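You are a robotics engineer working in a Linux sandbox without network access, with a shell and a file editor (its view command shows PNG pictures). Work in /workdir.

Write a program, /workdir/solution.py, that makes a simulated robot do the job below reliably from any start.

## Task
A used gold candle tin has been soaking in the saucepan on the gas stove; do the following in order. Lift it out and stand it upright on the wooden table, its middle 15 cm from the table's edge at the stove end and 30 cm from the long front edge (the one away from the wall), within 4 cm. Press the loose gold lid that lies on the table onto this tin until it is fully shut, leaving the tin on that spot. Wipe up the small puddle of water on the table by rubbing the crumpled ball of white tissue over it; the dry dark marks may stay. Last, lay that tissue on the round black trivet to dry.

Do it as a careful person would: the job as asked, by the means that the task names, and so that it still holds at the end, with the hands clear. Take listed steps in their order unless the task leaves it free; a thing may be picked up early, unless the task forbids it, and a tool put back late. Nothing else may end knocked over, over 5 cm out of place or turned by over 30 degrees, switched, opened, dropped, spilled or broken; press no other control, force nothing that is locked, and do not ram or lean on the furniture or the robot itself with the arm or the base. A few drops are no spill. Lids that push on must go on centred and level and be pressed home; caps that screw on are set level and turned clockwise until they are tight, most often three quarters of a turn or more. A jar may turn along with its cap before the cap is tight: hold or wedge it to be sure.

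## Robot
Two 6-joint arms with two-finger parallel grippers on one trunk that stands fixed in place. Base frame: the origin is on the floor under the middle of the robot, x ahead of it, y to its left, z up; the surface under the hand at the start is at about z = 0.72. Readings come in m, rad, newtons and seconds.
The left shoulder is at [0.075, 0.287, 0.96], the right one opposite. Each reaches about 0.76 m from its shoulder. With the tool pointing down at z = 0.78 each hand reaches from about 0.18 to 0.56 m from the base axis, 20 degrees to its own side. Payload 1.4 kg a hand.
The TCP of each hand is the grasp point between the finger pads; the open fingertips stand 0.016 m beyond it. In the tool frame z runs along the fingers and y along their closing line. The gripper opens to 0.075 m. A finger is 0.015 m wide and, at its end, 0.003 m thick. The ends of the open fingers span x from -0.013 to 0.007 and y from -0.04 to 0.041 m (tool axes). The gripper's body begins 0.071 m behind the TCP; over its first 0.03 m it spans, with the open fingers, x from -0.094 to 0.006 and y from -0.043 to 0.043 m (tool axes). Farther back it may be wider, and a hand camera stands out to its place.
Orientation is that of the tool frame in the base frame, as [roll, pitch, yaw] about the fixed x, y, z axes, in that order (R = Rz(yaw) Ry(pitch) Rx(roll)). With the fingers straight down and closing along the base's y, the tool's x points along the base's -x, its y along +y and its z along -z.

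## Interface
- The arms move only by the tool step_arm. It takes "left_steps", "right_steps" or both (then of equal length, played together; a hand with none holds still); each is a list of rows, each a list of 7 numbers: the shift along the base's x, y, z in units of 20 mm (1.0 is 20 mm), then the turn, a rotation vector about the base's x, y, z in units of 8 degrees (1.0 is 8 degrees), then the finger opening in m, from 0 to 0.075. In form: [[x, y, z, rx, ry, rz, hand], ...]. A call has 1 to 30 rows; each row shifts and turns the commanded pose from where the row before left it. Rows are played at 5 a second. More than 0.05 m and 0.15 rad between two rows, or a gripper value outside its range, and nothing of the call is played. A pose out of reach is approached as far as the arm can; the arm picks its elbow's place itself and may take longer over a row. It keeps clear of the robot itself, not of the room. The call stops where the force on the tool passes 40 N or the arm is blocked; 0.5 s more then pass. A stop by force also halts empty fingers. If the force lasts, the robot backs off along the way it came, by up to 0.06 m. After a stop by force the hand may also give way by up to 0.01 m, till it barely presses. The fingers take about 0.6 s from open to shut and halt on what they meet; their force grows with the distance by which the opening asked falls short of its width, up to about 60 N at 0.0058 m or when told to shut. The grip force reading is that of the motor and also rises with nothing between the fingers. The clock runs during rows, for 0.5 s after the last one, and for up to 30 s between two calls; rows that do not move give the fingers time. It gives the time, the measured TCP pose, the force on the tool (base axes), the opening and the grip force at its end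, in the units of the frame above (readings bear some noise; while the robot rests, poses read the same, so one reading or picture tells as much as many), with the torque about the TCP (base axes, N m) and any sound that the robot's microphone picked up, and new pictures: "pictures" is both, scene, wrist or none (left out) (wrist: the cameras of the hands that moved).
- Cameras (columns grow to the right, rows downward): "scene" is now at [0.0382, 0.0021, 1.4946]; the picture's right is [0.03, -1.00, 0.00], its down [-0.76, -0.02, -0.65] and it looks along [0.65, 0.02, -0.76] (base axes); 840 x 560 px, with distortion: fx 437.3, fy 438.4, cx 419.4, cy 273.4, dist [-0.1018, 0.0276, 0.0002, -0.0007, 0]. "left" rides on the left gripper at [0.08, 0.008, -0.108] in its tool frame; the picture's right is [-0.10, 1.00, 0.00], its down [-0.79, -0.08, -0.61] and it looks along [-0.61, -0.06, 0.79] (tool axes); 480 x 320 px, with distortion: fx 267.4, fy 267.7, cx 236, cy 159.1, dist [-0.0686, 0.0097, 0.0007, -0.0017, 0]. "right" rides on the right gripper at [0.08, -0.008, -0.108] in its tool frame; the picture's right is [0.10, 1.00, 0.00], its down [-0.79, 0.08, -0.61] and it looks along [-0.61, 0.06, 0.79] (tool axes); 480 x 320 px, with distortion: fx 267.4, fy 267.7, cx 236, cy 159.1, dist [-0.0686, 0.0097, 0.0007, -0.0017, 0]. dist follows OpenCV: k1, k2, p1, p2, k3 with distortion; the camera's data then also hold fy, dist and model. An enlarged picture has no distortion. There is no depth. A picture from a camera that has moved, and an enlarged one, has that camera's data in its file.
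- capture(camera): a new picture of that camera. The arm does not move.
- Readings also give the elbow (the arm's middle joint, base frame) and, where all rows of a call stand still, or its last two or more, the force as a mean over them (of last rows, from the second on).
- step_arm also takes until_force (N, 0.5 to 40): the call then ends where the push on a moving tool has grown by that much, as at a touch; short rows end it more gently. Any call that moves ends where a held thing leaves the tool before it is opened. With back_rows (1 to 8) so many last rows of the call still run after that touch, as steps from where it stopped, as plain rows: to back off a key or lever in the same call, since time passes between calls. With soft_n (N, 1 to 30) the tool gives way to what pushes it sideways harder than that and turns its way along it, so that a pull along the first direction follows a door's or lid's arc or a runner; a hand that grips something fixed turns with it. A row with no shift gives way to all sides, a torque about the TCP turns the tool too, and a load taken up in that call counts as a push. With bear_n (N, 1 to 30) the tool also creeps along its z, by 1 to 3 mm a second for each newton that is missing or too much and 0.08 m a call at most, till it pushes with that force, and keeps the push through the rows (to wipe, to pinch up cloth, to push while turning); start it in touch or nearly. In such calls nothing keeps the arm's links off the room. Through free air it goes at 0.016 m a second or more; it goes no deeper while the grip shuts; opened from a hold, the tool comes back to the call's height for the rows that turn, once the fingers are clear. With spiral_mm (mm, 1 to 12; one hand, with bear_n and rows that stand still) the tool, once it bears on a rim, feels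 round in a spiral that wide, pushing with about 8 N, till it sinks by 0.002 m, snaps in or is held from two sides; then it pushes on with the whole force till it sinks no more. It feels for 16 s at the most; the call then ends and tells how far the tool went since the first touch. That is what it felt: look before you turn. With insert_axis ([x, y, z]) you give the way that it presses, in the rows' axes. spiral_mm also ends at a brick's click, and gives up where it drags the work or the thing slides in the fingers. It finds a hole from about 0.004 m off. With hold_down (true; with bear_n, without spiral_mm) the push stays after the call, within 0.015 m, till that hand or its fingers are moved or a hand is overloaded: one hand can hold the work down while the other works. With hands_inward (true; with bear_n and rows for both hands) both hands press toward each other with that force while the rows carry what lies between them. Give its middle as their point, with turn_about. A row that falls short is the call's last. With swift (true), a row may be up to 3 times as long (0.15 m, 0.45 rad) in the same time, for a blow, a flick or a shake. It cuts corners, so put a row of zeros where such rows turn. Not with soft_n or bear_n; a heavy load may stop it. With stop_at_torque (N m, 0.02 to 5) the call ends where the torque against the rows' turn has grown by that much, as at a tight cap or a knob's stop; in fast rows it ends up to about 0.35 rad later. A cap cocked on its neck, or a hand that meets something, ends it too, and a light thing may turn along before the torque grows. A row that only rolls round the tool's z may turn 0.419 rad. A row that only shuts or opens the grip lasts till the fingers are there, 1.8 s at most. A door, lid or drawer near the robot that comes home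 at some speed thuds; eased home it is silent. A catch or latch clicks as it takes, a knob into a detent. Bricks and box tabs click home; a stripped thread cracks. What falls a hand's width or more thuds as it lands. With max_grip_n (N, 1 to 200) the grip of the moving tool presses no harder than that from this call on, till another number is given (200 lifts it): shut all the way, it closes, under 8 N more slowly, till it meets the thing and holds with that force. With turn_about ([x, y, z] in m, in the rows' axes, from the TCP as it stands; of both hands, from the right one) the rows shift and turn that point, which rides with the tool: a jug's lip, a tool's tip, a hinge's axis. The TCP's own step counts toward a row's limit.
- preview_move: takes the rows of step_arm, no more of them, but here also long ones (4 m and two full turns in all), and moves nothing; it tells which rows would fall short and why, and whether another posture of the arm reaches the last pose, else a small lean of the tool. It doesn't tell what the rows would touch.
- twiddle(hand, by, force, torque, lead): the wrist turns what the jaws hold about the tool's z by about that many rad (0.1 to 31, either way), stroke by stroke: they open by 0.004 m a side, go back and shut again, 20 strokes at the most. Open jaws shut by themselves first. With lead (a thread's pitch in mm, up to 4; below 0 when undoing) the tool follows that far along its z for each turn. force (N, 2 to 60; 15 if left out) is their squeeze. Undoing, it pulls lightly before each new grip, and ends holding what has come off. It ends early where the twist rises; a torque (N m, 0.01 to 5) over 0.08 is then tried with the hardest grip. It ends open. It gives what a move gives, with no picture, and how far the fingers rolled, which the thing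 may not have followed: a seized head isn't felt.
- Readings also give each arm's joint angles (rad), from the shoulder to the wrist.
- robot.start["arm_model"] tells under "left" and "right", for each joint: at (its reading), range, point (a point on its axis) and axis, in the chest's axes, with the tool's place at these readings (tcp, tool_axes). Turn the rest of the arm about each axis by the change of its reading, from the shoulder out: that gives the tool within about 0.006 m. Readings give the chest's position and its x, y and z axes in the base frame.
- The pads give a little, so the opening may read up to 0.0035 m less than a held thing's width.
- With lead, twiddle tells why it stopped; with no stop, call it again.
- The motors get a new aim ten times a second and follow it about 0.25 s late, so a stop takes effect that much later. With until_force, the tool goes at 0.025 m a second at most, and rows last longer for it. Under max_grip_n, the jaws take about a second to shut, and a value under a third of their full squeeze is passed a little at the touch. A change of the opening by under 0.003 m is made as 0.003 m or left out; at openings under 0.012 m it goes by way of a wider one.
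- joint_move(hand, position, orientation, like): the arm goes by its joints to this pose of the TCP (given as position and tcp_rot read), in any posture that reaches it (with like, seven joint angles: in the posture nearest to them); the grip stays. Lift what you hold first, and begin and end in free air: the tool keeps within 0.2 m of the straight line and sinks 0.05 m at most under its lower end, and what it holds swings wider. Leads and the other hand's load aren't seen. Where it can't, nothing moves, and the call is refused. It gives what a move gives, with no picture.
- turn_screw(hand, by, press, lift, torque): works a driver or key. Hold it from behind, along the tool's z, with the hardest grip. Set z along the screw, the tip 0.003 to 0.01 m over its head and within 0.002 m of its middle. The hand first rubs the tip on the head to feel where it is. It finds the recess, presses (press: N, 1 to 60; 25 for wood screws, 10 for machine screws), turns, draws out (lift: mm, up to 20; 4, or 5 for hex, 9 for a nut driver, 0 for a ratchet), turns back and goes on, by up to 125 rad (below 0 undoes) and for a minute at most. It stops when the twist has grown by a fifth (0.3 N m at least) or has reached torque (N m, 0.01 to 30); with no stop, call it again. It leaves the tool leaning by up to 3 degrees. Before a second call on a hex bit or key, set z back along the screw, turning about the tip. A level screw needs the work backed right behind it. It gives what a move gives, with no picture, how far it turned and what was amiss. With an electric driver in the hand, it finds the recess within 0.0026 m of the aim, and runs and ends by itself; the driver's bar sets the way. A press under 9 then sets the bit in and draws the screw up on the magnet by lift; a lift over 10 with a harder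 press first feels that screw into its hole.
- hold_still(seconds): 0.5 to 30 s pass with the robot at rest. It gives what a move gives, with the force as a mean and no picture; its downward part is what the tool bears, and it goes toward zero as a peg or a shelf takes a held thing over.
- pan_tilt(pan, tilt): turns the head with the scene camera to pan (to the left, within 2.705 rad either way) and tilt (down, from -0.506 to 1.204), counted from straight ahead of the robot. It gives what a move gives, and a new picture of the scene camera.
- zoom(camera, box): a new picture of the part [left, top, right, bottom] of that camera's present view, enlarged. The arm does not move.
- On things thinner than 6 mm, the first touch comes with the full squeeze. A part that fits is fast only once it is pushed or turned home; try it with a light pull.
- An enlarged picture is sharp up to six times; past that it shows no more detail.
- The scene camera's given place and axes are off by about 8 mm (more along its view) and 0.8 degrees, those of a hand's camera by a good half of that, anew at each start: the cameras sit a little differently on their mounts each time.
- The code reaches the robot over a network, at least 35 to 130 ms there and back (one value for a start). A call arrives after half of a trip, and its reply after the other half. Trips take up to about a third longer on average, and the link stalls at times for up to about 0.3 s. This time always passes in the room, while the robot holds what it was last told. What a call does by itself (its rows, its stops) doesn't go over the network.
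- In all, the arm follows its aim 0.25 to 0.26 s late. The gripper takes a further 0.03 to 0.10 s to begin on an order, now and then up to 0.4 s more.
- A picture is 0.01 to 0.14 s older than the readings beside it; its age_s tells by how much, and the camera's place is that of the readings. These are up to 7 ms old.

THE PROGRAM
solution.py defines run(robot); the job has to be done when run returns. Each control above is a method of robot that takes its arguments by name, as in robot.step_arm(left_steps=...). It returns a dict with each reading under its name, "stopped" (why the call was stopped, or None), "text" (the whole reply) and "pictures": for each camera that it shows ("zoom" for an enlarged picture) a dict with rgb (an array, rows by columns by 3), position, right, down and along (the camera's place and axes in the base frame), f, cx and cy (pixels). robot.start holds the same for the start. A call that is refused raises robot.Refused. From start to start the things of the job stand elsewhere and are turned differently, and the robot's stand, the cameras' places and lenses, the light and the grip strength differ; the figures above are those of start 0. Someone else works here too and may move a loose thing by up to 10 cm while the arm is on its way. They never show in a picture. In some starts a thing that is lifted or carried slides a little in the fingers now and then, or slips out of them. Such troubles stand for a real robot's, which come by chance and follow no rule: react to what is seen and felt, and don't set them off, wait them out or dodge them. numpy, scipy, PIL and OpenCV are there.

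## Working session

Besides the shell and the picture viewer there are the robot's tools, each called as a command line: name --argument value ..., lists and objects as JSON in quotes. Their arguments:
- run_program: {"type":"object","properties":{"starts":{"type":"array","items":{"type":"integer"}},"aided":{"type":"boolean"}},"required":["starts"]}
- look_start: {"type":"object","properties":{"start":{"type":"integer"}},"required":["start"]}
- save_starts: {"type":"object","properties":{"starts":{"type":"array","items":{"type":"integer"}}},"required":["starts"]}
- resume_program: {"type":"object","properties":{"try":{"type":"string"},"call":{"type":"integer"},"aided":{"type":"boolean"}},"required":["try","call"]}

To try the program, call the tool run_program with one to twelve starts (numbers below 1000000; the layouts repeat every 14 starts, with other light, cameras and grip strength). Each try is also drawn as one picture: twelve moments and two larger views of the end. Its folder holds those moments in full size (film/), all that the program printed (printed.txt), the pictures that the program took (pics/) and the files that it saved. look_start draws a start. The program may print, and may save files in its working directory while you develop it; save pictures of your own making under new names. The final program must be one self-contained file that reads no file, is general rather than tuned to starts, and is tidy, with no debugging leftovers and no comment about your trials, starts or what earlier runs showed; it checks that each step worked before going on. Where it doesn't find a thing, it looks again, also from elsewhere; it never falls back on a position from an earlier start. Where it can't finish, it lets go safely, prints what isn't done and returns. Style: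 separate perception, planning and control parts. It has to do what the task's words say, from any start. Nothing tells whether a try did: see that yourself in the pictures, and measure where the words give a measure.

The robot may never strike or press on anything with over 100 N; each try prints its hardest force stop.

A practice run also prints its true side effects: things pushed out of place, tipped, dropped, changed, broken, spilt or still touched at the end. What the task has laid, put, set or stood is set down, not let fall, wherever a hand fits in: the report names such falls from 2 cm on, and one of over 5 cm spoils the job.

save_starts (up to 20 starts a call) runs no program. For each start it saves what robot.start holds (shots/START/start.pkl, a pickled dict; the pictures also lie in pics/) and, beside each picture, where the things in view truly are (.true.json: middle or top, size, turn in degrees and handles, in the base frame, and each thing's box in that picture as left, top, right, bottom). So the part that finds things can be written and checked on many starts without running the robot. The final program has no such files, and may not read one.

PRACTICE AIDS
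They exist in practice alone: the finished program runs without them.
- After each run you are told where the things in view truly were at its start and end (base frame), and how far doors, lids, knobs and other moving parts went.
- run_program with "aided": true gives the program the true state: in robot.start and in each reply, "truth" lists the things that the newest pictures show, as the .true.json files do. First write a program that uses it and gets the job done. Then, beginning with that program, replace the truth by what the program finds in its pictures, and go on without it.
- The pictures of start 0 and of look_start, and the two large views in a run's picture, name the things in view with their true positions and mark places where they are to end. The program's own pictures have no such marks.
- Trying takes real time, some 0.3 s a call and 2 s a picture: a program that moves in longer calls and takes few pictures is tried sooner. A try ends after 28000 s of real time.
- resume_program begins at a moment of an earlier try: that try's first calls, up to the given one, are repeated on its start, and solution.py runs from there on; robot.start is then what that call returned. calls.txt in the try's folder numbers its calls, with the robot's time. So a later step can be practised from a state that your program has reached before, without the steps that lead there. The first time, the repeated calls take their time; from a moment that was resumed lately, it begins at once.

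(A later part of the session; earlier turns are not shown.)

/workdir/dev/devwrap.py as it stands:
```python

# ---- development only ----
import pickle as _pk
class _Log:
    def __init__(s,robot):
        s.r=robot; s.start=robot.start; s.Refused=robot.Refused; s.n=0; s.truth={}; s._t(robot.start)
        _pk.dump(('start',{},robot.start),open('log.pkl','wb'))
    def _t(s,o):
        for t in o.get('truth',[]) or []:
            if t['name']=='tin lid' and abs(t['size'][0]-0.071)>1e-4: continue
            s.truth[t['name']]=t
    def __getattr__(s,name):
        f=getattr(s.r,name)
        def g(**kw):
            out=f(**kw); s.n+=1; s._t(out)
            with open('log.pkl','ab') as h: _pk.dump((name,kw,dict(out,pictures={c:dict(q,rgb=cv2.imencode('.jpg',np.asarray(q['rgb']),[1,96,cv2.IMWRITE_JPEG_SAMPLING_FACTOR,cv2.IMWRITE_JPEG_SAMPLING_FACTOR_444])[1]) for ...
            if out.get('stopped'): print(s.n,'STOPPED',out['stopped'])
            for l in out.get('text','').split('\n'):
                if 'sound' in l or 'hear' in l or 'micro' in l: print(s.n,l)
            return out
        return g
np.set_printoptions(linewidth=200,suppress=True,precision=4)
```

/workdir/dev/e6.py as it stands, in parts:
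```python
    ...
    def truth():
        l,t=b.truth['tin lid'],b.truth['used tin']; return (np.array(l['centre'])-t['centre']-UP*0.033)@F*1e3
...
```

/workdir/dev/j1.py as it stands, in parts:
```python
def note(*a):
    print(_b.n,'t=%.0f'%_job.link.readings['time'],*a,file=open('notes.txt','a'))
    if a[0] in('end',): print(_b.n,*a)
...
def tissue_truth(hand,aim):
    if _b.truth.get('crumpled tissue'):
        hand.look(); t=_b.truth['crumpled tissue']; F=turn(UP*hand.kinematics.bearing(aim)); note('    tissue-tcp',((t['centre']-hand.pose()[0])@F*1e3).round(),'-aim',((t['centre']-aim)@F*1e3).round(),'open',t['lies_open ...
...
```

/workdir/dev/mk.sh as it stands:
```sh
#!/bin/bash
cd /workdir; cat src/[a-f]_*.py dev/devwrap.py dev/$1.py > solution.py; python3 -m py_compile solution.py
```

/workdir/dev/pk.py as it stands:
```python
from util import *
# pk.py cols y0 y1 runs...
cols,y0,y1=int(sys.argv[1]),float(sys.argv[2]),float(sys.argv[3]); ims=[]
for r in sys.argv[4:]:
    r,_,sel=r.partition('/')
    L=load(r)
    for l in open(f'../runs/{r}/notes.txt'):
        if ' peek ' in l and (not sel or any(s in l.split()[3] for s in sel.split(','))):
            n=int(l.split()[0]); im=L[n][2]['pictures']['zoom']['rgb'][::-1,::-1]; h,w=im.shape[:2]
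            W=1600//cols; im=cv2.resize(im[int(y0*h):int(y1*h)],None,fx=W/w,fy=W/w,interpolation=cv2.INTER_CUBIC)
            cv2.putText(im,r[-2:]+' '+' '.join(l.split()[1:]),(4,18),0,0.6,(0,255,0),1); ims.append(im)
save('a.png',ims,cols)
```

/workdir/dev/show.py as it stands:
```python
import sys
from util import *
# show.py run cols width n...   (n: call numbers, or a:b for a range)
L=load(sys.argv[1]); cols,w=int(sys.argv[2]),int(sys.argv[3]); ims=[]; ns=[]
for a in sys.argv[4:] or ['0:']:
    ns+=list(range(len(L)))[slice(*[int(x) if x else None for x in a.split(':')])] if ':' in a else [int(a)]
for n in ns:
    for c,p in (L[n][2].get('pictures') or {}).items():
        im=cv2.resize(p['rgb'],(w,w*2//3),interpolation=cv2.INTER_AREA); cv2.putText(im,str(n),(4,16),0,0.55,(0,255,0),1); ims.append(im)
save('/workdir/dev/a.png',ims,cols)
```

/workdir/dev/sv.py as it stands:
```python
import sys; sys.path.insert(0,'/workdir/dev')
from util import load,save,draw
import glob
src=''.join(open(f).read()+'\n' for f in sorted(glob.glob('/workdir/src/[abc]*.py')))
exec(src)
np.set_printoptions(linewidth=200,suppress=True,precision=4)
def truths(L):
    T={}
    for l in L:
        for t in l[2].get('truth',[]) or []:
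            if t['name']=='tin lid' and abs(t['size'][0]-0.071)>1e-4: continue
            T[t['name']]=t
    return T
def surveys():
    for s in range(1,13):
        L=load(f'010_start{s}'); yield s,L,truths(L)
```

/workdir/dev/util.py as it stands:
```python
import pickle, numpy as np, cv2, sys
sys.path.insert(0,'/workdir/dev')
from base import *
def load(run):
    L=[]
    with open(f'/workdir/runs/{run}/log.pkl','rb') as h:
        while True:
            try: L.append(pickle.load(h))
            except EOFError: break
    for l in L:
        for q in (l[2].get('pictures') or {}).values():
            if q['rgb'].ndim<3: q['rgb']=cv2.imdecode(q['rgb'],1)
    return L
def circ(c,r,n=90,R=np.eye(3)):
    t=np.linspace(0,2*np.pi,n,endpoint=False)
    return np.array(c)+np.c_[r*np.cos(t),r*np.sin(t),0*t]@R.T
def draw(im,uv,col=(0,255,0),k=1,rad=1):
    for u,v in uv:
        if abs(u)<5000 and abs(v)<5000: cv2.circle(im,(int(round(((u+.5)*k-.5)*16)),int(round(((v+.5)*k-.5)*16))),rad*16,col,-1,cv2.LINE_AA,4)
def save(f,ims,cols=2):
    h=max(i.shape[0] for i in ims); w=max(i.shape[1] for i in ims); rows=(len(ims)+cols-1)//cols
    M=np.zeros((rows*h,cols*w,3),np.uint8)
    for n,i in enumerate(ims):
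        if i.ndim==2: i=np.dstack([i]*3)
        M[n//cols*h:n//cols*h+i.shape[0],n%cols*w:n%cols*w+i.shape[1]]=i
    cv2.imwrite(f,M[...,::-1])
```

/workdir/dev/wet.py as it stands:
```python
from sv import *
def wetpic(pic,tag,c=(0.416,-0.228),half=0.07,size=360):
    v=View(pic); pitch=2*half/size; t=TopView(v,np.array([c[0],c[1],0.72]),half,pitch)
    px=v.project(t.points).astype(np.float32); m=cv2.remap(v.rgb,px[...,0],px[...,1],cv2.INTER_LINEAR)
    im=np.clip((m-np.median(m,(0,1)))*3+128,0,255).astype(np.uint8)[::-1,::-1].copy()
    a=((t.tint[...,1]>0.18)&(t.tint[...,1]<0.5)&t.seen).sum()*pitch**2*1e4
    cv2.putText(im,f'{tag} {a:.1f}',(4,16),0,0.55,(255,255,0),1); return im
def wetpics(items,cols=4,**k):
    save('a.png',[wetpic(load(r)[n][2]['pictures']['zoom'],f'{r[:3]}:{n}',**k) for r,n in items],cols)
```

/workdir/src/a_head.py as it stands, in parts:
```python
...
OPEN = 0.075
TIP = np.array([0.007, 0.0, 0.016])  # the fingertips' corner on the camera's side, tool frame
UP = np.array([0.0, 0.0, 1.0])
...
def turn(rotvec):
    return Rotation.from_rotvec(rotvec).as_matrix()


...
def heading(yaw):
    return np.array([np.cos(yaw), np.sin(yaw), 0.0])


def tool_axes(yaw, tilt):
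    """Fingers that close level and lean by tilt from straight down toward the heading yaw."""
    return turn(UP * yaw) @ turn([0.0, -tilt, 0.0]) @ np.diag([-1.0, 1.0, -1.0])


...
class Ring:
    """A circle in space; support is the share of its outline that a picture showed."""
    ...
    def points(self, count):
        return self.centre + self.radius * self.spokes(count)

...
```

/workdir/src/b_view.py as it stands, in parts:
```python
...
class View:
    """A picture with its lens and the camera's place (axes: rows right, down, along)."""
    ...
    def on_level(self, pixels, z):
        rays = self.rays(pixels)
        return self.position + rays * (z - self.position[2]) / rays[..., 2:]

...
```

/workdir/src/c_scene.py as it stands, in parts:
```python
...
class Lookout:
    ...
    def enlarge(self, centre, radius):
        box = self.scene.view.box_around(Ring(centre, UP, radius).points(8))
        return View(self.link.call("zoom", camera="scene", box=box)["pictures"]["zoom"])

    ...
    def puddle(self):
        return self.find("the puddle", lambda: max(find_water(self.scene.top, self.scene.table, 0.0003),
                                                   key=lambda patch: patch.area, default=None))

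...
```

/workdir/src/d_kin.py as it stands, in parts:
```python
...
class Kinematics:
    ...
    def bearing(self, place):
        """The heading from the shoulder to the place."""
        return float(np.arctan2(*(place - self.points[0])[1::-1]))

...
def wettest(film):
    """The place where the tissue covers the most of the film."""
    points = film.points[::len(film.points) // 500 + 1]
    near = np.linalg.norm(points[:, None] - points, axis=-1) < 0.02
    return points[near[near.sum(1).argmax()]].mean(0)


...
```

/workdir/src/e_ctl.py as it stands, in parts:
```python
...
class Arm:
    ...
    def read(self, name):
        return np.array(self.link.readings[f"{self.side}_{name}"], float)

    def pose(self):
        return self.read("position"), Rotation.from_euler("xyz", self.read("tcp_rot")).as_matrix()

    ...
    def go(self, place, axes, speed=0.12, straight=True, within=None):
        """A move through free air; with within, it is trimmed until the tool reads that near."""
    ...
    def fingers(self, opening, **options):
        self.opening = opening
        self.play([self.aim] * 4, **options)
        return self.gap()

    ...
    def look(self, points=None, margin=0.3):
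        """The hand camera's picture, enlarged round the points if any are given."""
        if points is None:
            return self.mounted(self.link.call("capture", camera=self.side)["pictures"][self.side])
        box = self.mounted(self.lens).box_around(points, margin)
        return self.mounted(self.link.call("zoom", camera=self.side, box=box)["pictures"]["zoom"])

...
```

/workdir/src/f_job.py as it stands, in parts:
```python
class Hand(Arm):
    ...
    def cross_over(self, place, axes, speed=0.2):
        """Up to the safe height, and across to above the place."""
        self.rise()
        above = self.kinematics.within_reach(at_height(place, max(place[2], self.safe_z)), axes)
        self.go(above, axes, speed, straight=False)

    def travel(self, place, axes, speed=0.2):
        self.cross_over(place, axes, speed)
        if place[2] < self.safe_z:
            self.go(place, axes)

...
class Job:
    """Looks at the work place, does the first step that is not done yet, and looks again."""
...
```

View /workdir/dev/a.png

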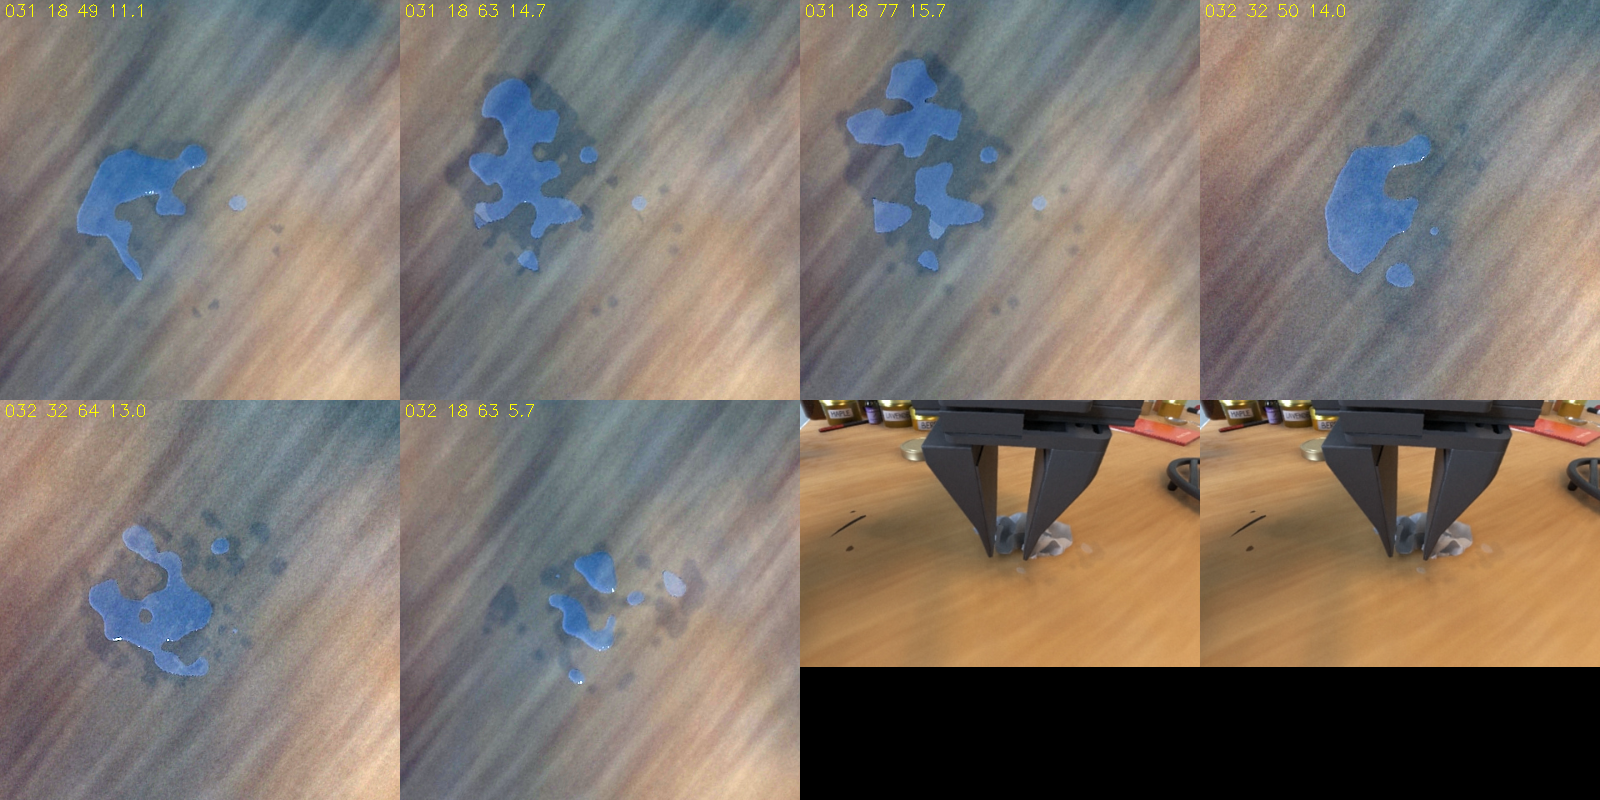

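```bash
cd /workdir && cat > dev/rs.py <<'EOF'
exec(open('/workdir/dev/j1.py').read())
import os,types
def _load(run):
    L=[]
    with open(f'/workdir/runs/{run}/log.pkl','rb') as h:
        while True:
            try: L.append(_pk.load(h))
            except EOFError: return L
def resume(robot,chain,offset):
    global _b,_job
    L=[]
    for run,call in chain:
        l=_load(run); L=(L+l[1:] if L else l)[:call+1]
    _b=_Log(robot); _b.start=L[0][2]
    for l in L: _b._t(l[2])
    job=_job=Job(_b); job.link.readings=[l[2] for l in L if 'left_position' in l[2]][-1]
    for h in (job.left,job.right):
        p,R=h.aim
        for name,kw,o in L:
            for r in kw.get(h.side+'_steps',[]):
                p=p+np.array(r[:3])*.02; R=turn(np.array(r[3:6])*np.radians(8))@R; h.opening=r[6]
        h.aim=p,R
    job.right.offset=np.array(offset)
    pic=[l for l in L if l[0]=='pan_tilt'][0][2]['pictures']['scene']; pic['rgb']=cv2.imdecode(pic['rgb'],1)
    lo=job.lookout; lo.link=types.SimpleNamespace(call=lambda *a,**k:{'pictures':{'scene':pic}}); job.puddle=lo.puddle(); lo.link=job.link; job.trivet=lo.scene.trivet
    return job
EOF
cat > dev/j6.py <<'EOF'
exec(open('/workdir/dev/rs.py').read())
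def run(robot):
    job=resume(robot,[('032_start32',74)],OFFSET); hand,eye,lo,W,r=job.right,job.left,job.lookout,job.puddle.centre,np.radians
    tin=Ring(np.array([0.6,0.1,0.77]),UP,0.03); yaw=hand.kinematics.bearing(W); H=heading(yaw); S=heading(yaw+np.pi/2); axes=tool_axes(yaw,r(12))
    def peek(tag):
        eye.look(Ring(W+0.01*UP+0.01*H,UP,0.05).points(8),0.2); note('peek',tag)
    def film(tag):
        hand.cross_over(W + 0.16 * heading(yaw - 1.2), axes); f=lo.film(W,tin); note('film',tag,round(f.area*1e4,1)); peek(tag); return f
    hand.fingers(0.0,max_grip_n=15)
    f=lo.film(W,tin); note('film','begin',round(f.area*1e4,1))
    for k in range(3):
        if f.area<0.2e-4: break
        P=wettest(f)-0.03*H+hand.offset-axes@TIP
        hand.travel(P+0.06*UP+0.035*H,axes); hand.go(P-0.002*UP,axes,0.04); tissue_truth(hand,wettest(f)+hand.offset); peek(f'down{k}')
        if k==2: hand.fingers(0.02)
        job.link.call('hold_still',seconds=20); peek(f'held{k}')
        if k==2: hand.fingers(0.0)
        f=film(f'dab{k}')
EOF
grep offset runs/032_start32/notes.txt
```

```text
12 t=26 plan [34.     13.7762] edge [-0.0284 -0.007  -0.    ] offset [ 0.0129 -0.0004 -0.006 ]
38 t=67   rub [0. 0. 0.] aside 2 offset [ 0.0129 -0.0004 -0.0026]
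55 t=113   rub [14. 20. -0.] aside 3 offset [ 0.0129 -0.0004 -0.0026]
```

```bash
cd /workdir && sed -i 's/OFFSET/[0.0129,-0.0004,-0.0026]/' dev/j6.py && dev/mk.sh j6
```

```text
(no output)
```

resume_program --try "032_start32" --call 74 --aided true

```text
start 32: the program ran to its end; ended at 252 s after 37 calls; force stops 0; side effects: tissue wad is still touched; picture: runs/033_start32/film.png
truly, at the start (base frame, m): used tin middle [0.389, 0.233, 0.775], turned -45.0 degrees; table middle top [0.601, -0.177, 0.72], turned -45.0 degrees; crumpled tissue middle [0.658, -0.157, 0.729], its own corners [[0.613, -0.15, 0.726], [0.663, -0.19, 0.72], [0.699, -0.158, 0.72], [0.656, -0.124, 0.721]], 61% lying open; trivet top [0.6, -0.442, 0.738], turned -18.0 degrees; saucepan middle [0.431, 0.176, 0.785], turned -57.0 degrees; gas knob middle [0.272, 0.213, 0.644], turned to -0.0 degrees (shut 0.0, open -120.0); tin lid middle [0.58, -0.042, 0.726], turned -45.0 degrees
truly, at the end (base frame, m): used tin middle [0.389, 0.233, 0.775], turned -45.0 degrees; table middle top [0.601, -0.177, 0.72], turned -45.0 degrees; crumpled tissue middle [0.514, -0.355, 0.798], its own corners [[0.507, -0.356, 0.838], [0.499, -0.354, 0.781], [0.515, -0.353, 0.773], [0.532, -0.332, 0.799]], 17% lying open; trivet top [0.6, -0.442, 0.738], turned -18.0 degrees; trivet middle [0.6, -0.442, 0.729], turned -18.0 degrees; tin lid middle [0.58, -0.042, 0.726], turned -45.0 degrees; gas knob middle [0.272, 0.213, 0.644], turned to -0.0 degrees (shut 0.0, open -120.0); saucepan middle [0.431, 0.176, 0.785], turned -57.0 degrees; lighter middle [0.69, -0.062, 0.726], turned -15.0 degrees; scale power button middle [0.842, -0.195, 0.744], slid to -0.0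 (shut 0.0, open 0.001); pen cap middle [0.623, 0.198, 0.724], turned -108.0 degrees; scale tare button middle [0.855, -0.206, 0.744], slid to -0.0 (shut 0.0, open 0.001); candle tin middle [0.701, 0.035, 0.738], turned -43.0 degrees; tin lid middle [0.701, 0.035, 0.751], turned -43.0 degrees; candle tin middle [0.704, 0.103, 0.747], turned -51.0 degrees; thermometer power button middle [0.793, -0.651, 0.738], slid to -0.0 (shut 0.0, open 0.001)
truly, parts that move: gas knob turns from 0 (shut) to -120 (open) degrees: -0 at the start, -0 to -0 on the way, -0 at the end; thermometer power button slides from 0 (shut) to 1 (open) mm: -0 at the start, -0 to -0 on the way, -0 at the end; scale power button slides from 0 (shut) to 1 (open) mm: -0 at the start, -0 to -0 on the way, -0 at the end; scale tare button slides from 0 (shut) to 1 (open) mm: -0 at the start, -0 to -0 on the way, -0 at the end
```

```bash
cd /workdir/dev; cat ../runs/033_start32/notes.txt | grep -v peek; cat > both.py <<'EOF'
import subprocess
from wet import *
# both.py cols y0 y1 runs: side views above top views
subprocess.run(['python3','pk.py']+sys.argv[1:]); A=cv2.imread('a.png'); ims=[]
for r in sys.argv[4:]:
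    r=r.split('/')[0]; L=load(r)
    for l in open(f'../runs/{r}/notes.txt'):
        if ' film ' in l: ims.append(wetpic(L[int(l.split()[0])][2]['pictures']['zoom'],f'{r[-2:]} {l.split()[3]}',c=(0.43,-0.22),half=0.08,size=320))
save('a.png',ims,5); cv2.imwrite('a.png',np.vstack([np.pad(A,((0,0),(0,1600-A.shape[1]),(0,0))),cv2.imread('a.png')]))
EOF
python3 both.py 3 0.05 0.6 033_start32
```

```text
2 t=151 film begin 13.2
6 t=158     tissue-tcp [29. -3. -5.] -aim [ 3. -1. 12.] open 0.23 z 0.7342 0.0015
12 t=184 film dab0 10.9
17 t=190     tissue-tcp [30. -1. -6.] -aim [ 3.  0. 11.] open 0.23 z 0.734 0.0015
23 t=216 film dab1 9.6
28 t=223     tissue-tcp [30. -4. -6.] -aim [ 3. -4. 11.] open 0.23 z 0.7343 0.0015
36 t=252 film dab2 9.3
```

View /workdir/dev/a.png

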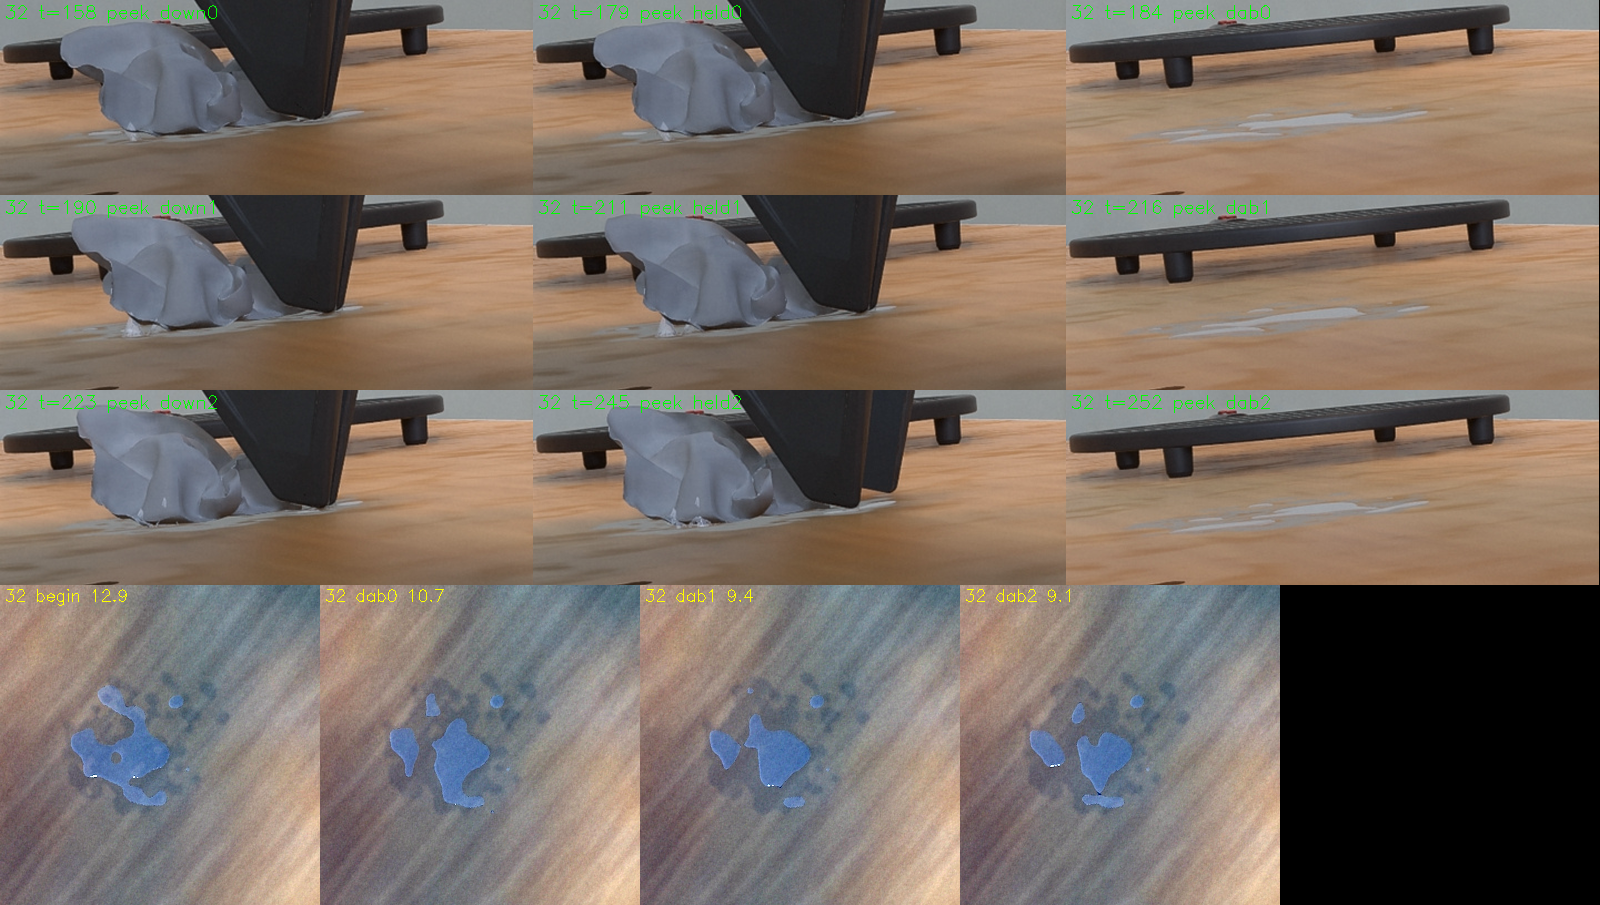

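```bash
cd /workdir && python3 - <<'EOF'
s=open('dev/j6.py').read()
i=s.index("    for k in range(3):")
s=s[:i]+'''    ey=eye.kinematics.bearing(W); E=heading(ey); home=eye.pose(); C=f.centre
    for h in (0.04,0.024):
        eye.go(C-0.04*E+h*UP,tool_axes(ey,r(52))); eye.look(Ring(C+0.01*UP,UP,0.04).points(8),0.1); note('peek','close',eye.pose()[0])
    eye.go(*home)
    D=W+hand.offset+0.055*S-0.035*H
    hand.travel(D+0.15*UP,axes); lo.enlarge(D+0.1*UP,0.1); T=np.array(_b.truth['crumpled tissue']['centre']); note('T',T,hand.pose()[0])
    ax=tool_axes(eye.kinematics.bearing(T),r(70)); G=T-0.02*UP+0.012*ax[:,2]
    eye.go(G-0.09*E,ax); eye.look(); eye.go(G,ax,0.05,within=0.004); eye.look(); hand.look()
    note('gap',eye.fingers(0.0,max_grip_n=200)); job.link.call('hold_still',seconds=5); eye.look(); hand.look()
    eye.fingers(OPEN); eye.go(G-0.09*E,ax); eye.look(); eye.go(*home)
    film('squeezed')
    P=wettest(f)-0.03*H+hand.offset-axes@TIP
    hand.travel(P+0.06*UP+0.035*H,axes); hand.go(P-0.002*UP,axes,0.04); job.link.call('hold_still',seconds=12); peek('held')
    film('dab')
'''
open('dev/j7.py','w').write(s)
EOF
dev/mk.sh j7
```

```text
(no output)
```

resume_program --try "032_start32" --call 74 --aided true

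```text
start 32: the program ran to its end; ended at 209 s after 37 calls; force stops 0; side effects: tissue wad is still touched; picture: runs/034_start32/film.png
truly, at the start (base frame, m): used tin middle [0.389, 0.233, 0.775], turned -45.0 degrees; table middle top [0.601, -0.177, 0.72], turned -45.0 degrees; crumpled tissue middle [0.658, -0.157, 0.729], its own corners [[0.613, -0.15, 0.726], [0.663, -0.19, 0.72], [0.699, -0.158, 0.72], [0.656, -0.124, 0.721]], 61% lying open; trivet top [0.6, -0.442, 0.738], turned -18.0 degrees; saucepan middle [0.431, 0.176, 0.785], turned -57.0 degrees; gas knob middle [0.272, 0.213, 0.644], turned to -0.0 degrees (shut 0.0, open -120.0); tin lid middle [0.58, -0.042, 0.726], turned -45.0 degrees
truly, at the end (base frame, m): table middle top [0.601, -0.177, 0.72], turned -45.0 degrees; crumpled tissue middle [0.51, -0.353, 0.806], its own corners [[0.506, -0.355, 0.842], [0.49, -0.348, 0.793], [0.52, -0.352, 0.78], [0.515, -0.336, 0.811]], 15% lying open; trivet top [0.6, -0.442, 0.738], turned -18.0 degrees; trivet middle [0.6, -0.442, 0.729], turned -18.0 degrees; tin lid middle [0.58, -0.042, 0.726], turned -45.0 degrees; gas knob middle [0.272, 0.213, 0.644], turned to -0.0 degrees (shut 0.0, open -120.0); saucepan middle [0.431, 0.176, 0.785], turned -57.0 degrees; lighter middle [0.69, -0.062, 0.726], turned -15.0 degrees; scale power button middle [0.842, -0.195, 0.744], slid to -0.0 (shut 0.0, open 0.001); pen cap middle [0.623, 0.198, 0.724], turned -108.0 degrees; scale tare button middle [0.855, -0.206, 0.744], slid to -0.0 (shut 0.0, open 0.001); candle tin middle [0.701, 0.035, 0.738], turned -43.0 degrees; tin lid middle [0.701, 0.035, 0.751], turned -43.0 degrees; candle tin middle [0.704, 0.103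, 0.747], turned -51.0 degrees; tin lid middle [0.704, 0.103, 0.769], turned -51.0 degrees; thermometer power button middle [0.793, -0.651, 0.738], slid to -0.0 (shut 0.0, open 0.001)
truly, parts that move: gas knob turns from 0 (shut) to -120 (open) degrees: -0 at the start, -0 to -0 on the way, -0 at the end; scale power button slides from 0 (shut) to 1 (open) mm: -0 at the start, -0 to -0 on the way, -0 at the end; scale tare button slides from 0 (shut) to 1 (open) mm: -0 at the start, -0 to -0 on the way, -0 at the end; thermometer power button slides from 0 (shut) to 1 (open) mm: -0 at the start, -0 to -0 on the way, -0 at the end
```

```bash
cd /workdir/dev; cat ../runs/034_start32/notes.txt; python3 show.py 034_start32 4 400 10:40; cp a.png b.png; python3 both.py 2 0.05 0.7 034_start32
```

```text
2 t=152 film begin 13.2
4 t=154 peek close [ 0.4039 -0.1696  0.7599]
6 t=156 peek close [ 0.406  -0.1716  0.7479]
9 t=160 T [ 0.392 -0.177  0.826] [ 0.3777 -0.1794  0.8714]
18 t=171 gap 0.0007
27 t=185 film squeezed 13.1
28 t=185 peek squeezed
33 t=205 peek held
36 t=209 film dab 13.0
37 t=209 peek dab
```

View /workdir/dev/b.png

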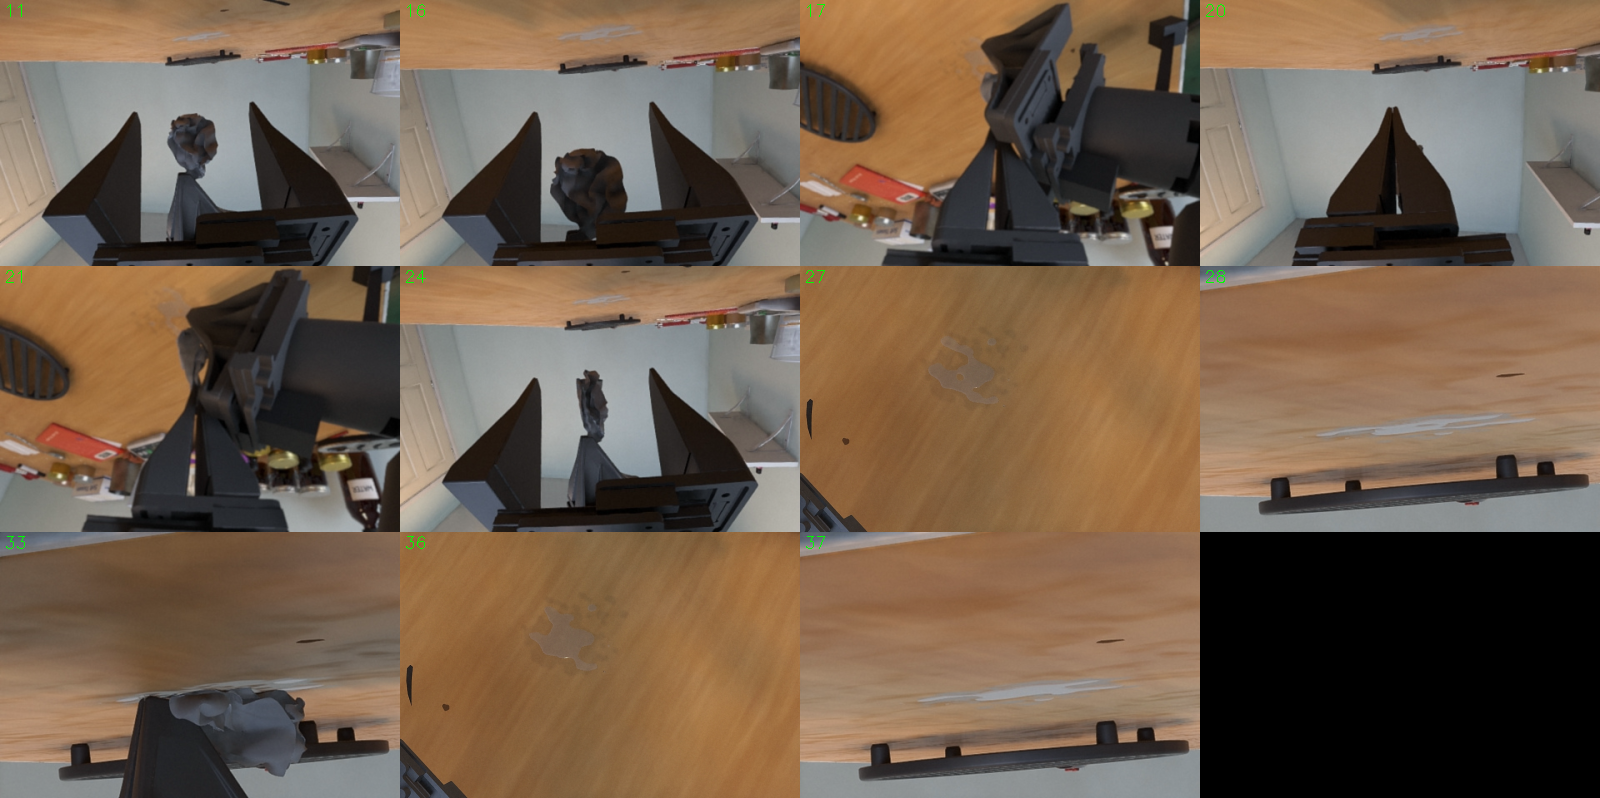

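View /workdir/dev/a.png

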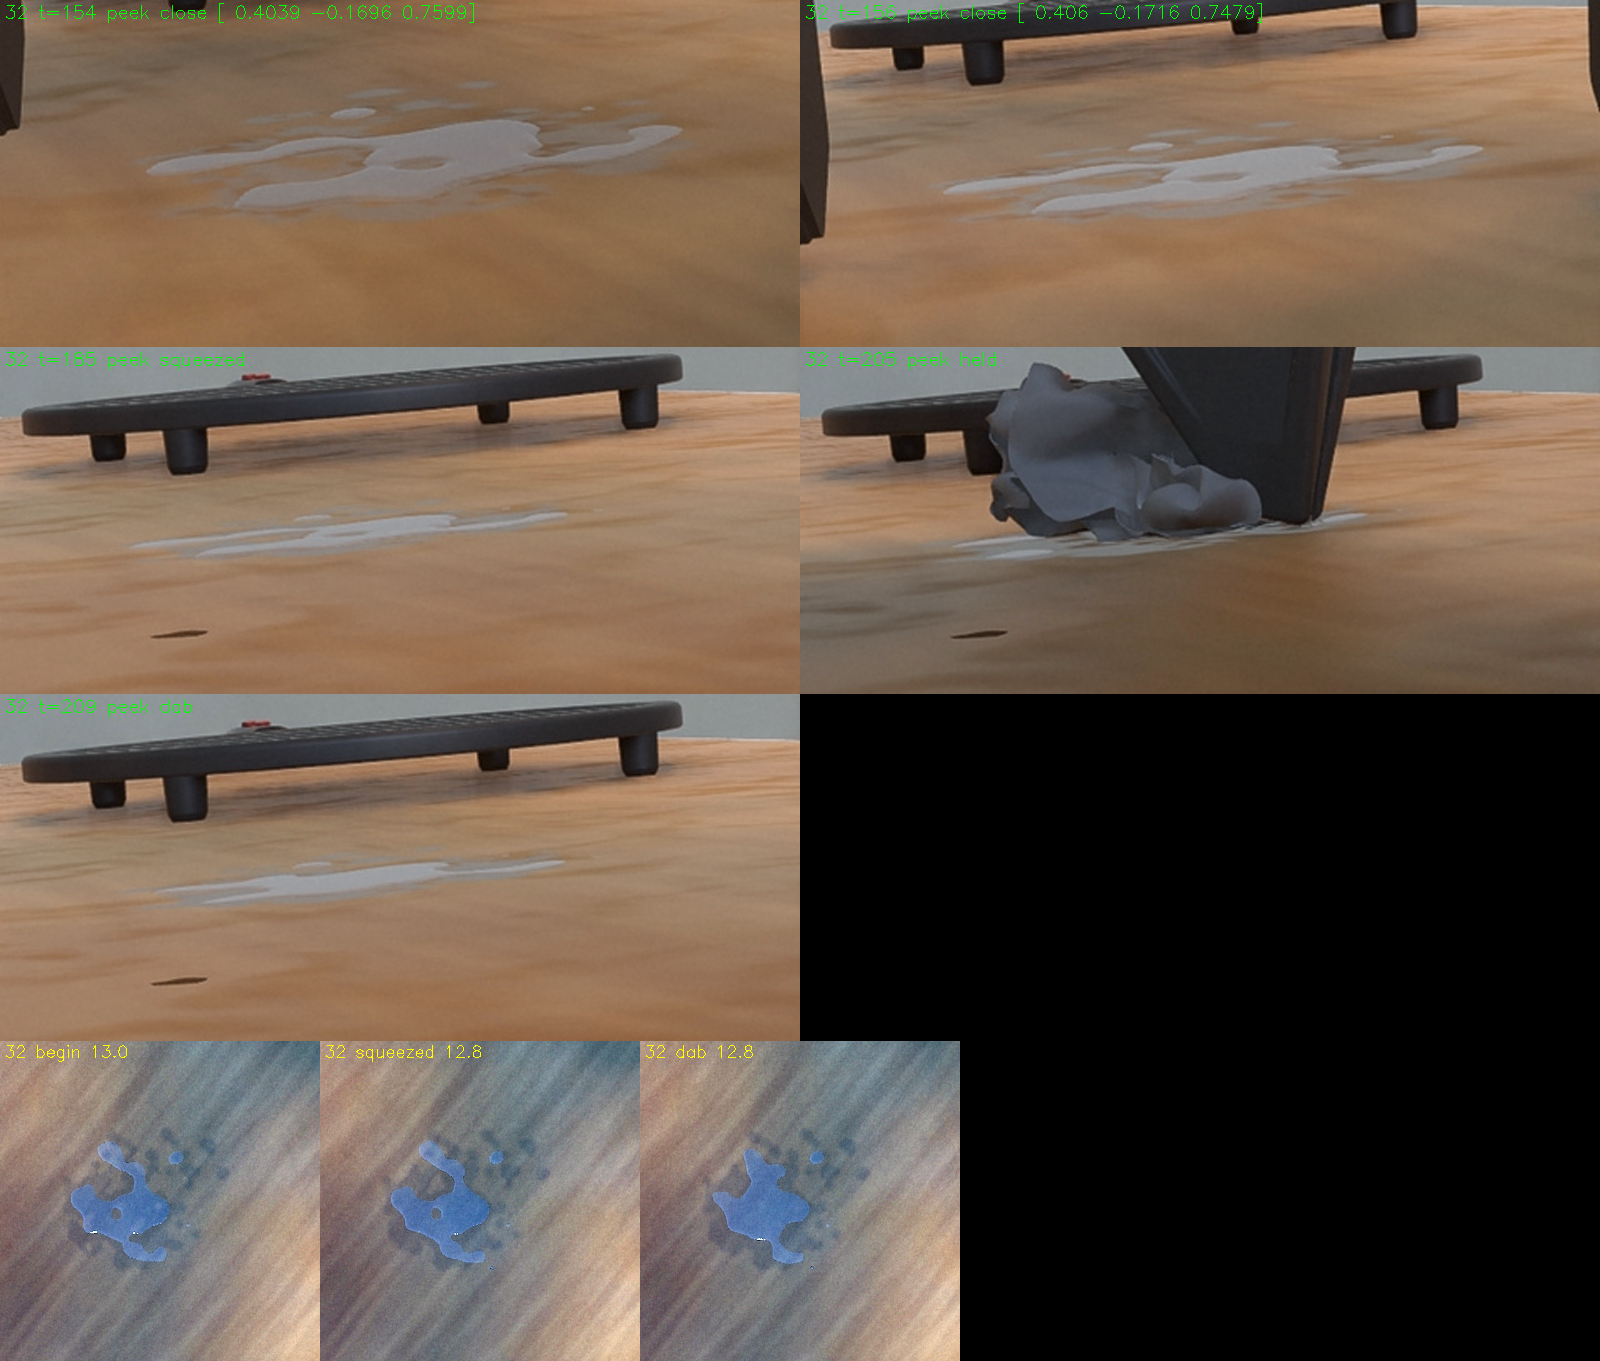

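```bash
cd /workdir/dev && cat > t9.py <<'EOF'
from util import *
def seq(r,tags):
    L=load(r); d={l.split()[3]:int(l.split()[0]) for l in open(f'../runs/{r}/notes.txt') if ' peek ' in l}
    return [L[d[t]][2]['pictures']['zoom']['rgb'][::-1,::-1].astype(np.float32) for t in tags]
out=[]
for r,tags in (('031_start32',['down']+[f'still{k}' for k in range(5)]),('032_start18',['opened','still0','still1','still2']),('033_start32',['down0','held0']),('033_start32',['down1','held1'])):
    S=seq(r,tags); h,w=S[0].shape[:2]
    G=[cv2.GaussianBlur(s.mean(-1),(0,0),2.5) for s in S]; G=[g/np.median((g/G[0])[int(.6*h):]) for g in G]
    crop=lambda a:a[int(.05*h):int(.5*h),int(.1*w):int(.75*w)]
    m=crop((S[0][...,2]>S[0][...,0]*1.03)&(G[0]>80))
    print(r,(w,h),[round(float(np.median(crop(g/G[0])[m])),3) for g in G])
    out.append(crop(S[0]).astype(np.uint8))
    for a,b in zip(G,G[1:]):
        out.append(cv2.applyColorMap(np.clip(crop(1-b/a)*1500+64,0,255).astype(np.uint8),cv2.COLORMAP_JET)[...,::-1])
save('a.png',[cv2.resize(o,(520,240)) for o in out],3)
EOF
python3 t9.py
```

```text
031_start32 (480, 320) [1.0, 0.991, 0.987, 0.971, 0.934, 0.913]
032_start18 (480, 320) [1.0, 0.993, 0.996, 0.994]
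033_start32 (480, 320) [1.0, 1.001]
033_start32 (480, 320) [1.0, 1.001]
```

View /workdir/dev/a.png

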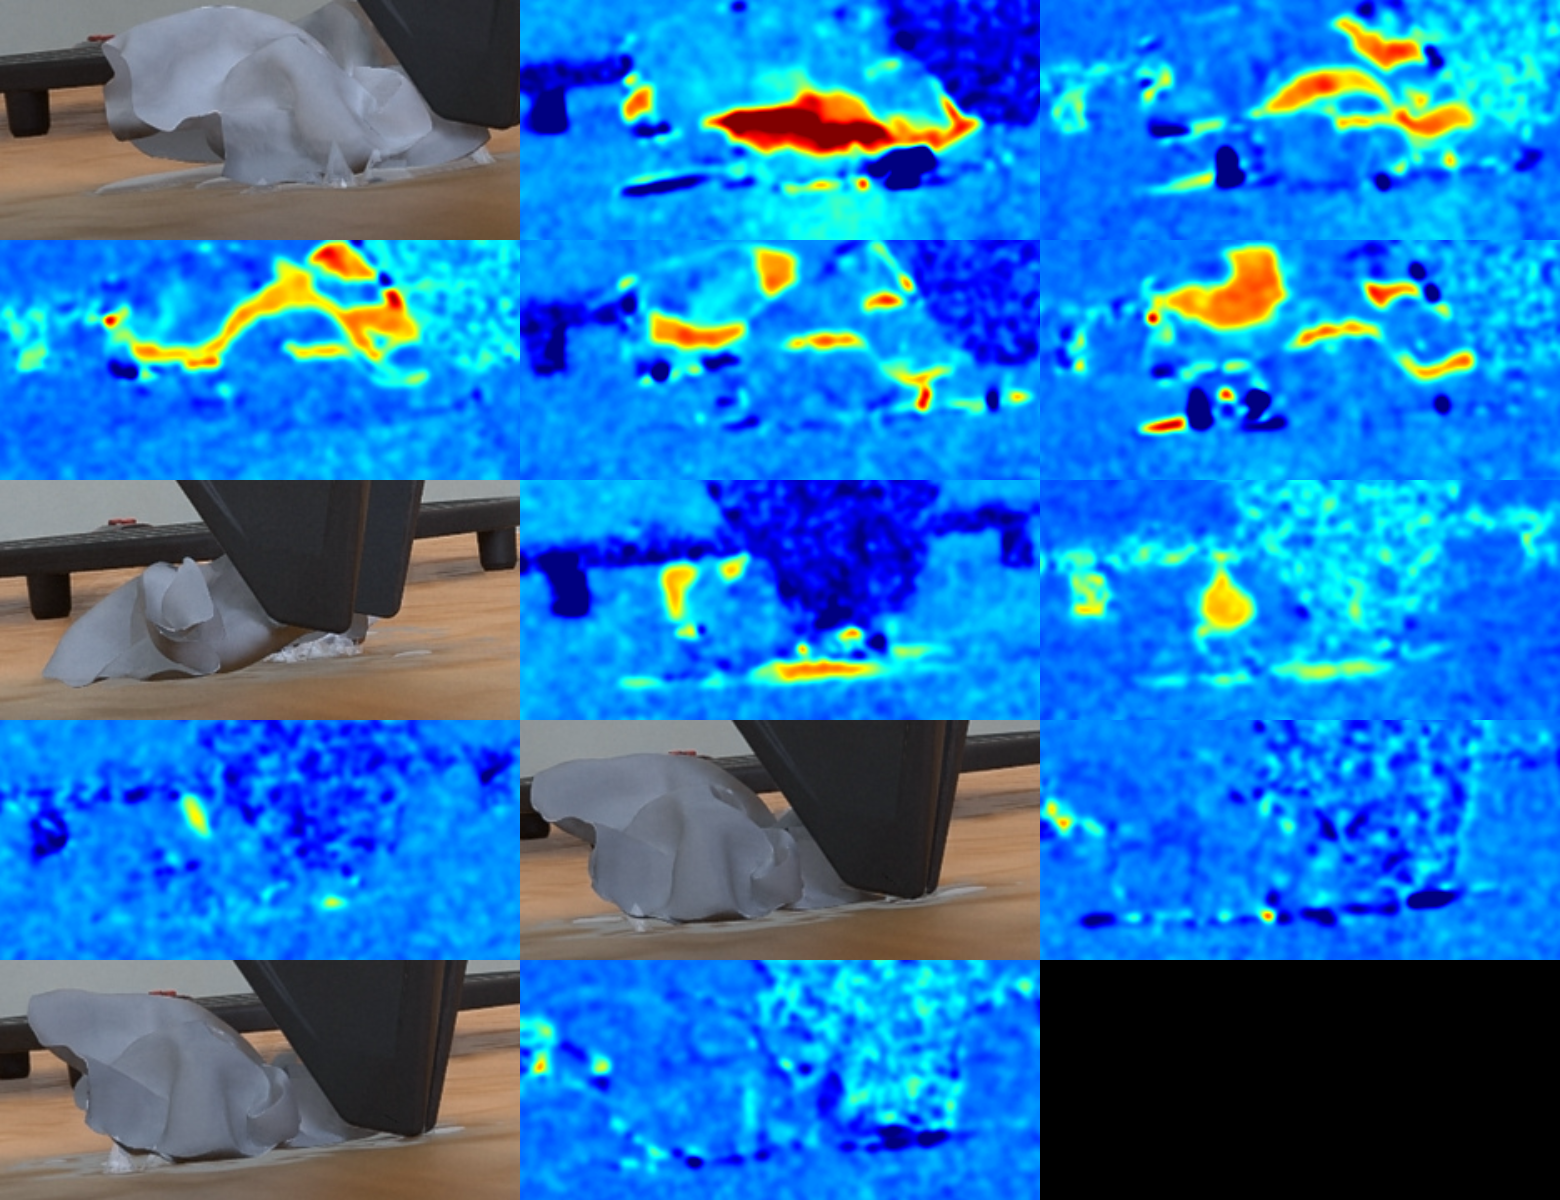

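```bash
cd /workdir/dev && cat > t10.py <<'EOF'
from wet import *
ims=[]
for r,c in (('028_start40',(0.45,-0.205)),('028_start29',(0.47,-0.18))):
    L=load(r); ns=[int(l.split()[0]) for l in open(f'../runs/{r}/notes.txt') if ' film ' in l]
    ims+=[wetpic(L[n][2]['pictures']['zoom'],f'{r[-2:]} {n}',c=View(L[n][2]['pictures']['zoom']).on_level(np.array([420,280.]),.72)+[0.035,0.015,0],half=0.07,size=400) for n in ns[:1]+ns[2:]]
save('a.png',ims,4)
EOF
python3 t10.py; grep " rub " ../runs/028_start40/notes.txt ../runs/028_start29/notes.txt | cut -d' ' -f 2-12
```

```text
t=231   rub [0. 0. 0.] aside -19 offset [
t=276   rub [20. 26. -0.] aside 0 offset [
t=301   rub [19. 28. -0.] aside 0 offset [
t=326   rub [41. 33. -0.] aside 0 offset [
t=351   rub [47. 35. -0.] aside 0 offset [
t=376   rub [46. 35. -0.] aside 0 offset [
t=400   rub [50. 35. -0.] aside 0 offset [
t=425   rub [53. 35. -0.] aside 0 offset [
t=450   rub [60. 38. -0.] aside 0 offset [
t=218   rub [0. 0. 0.] aside -12 offset [-0.0028
t=264   rub [ 5. 11. -0.] aside -9 offset
t=289   rub [ 6. 16. -0.] aside 0 offset
t=315   rub [ 9. 16. -0.] aside 0 offset
t=340   rub [15. 23. -0.] aside 0 offset [-0.0028
t=366   rub [13. 26. -0.] aside 0 offset [-0.0028
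t=391   rub [15. 25. -0.] aside 0 offset [-0.0028
t=417   rub [15. 26. -0.] aside -8 offset [-0.0028
t=443   rub [16. 27. -0.] aside 0 offset [-0.0028
```

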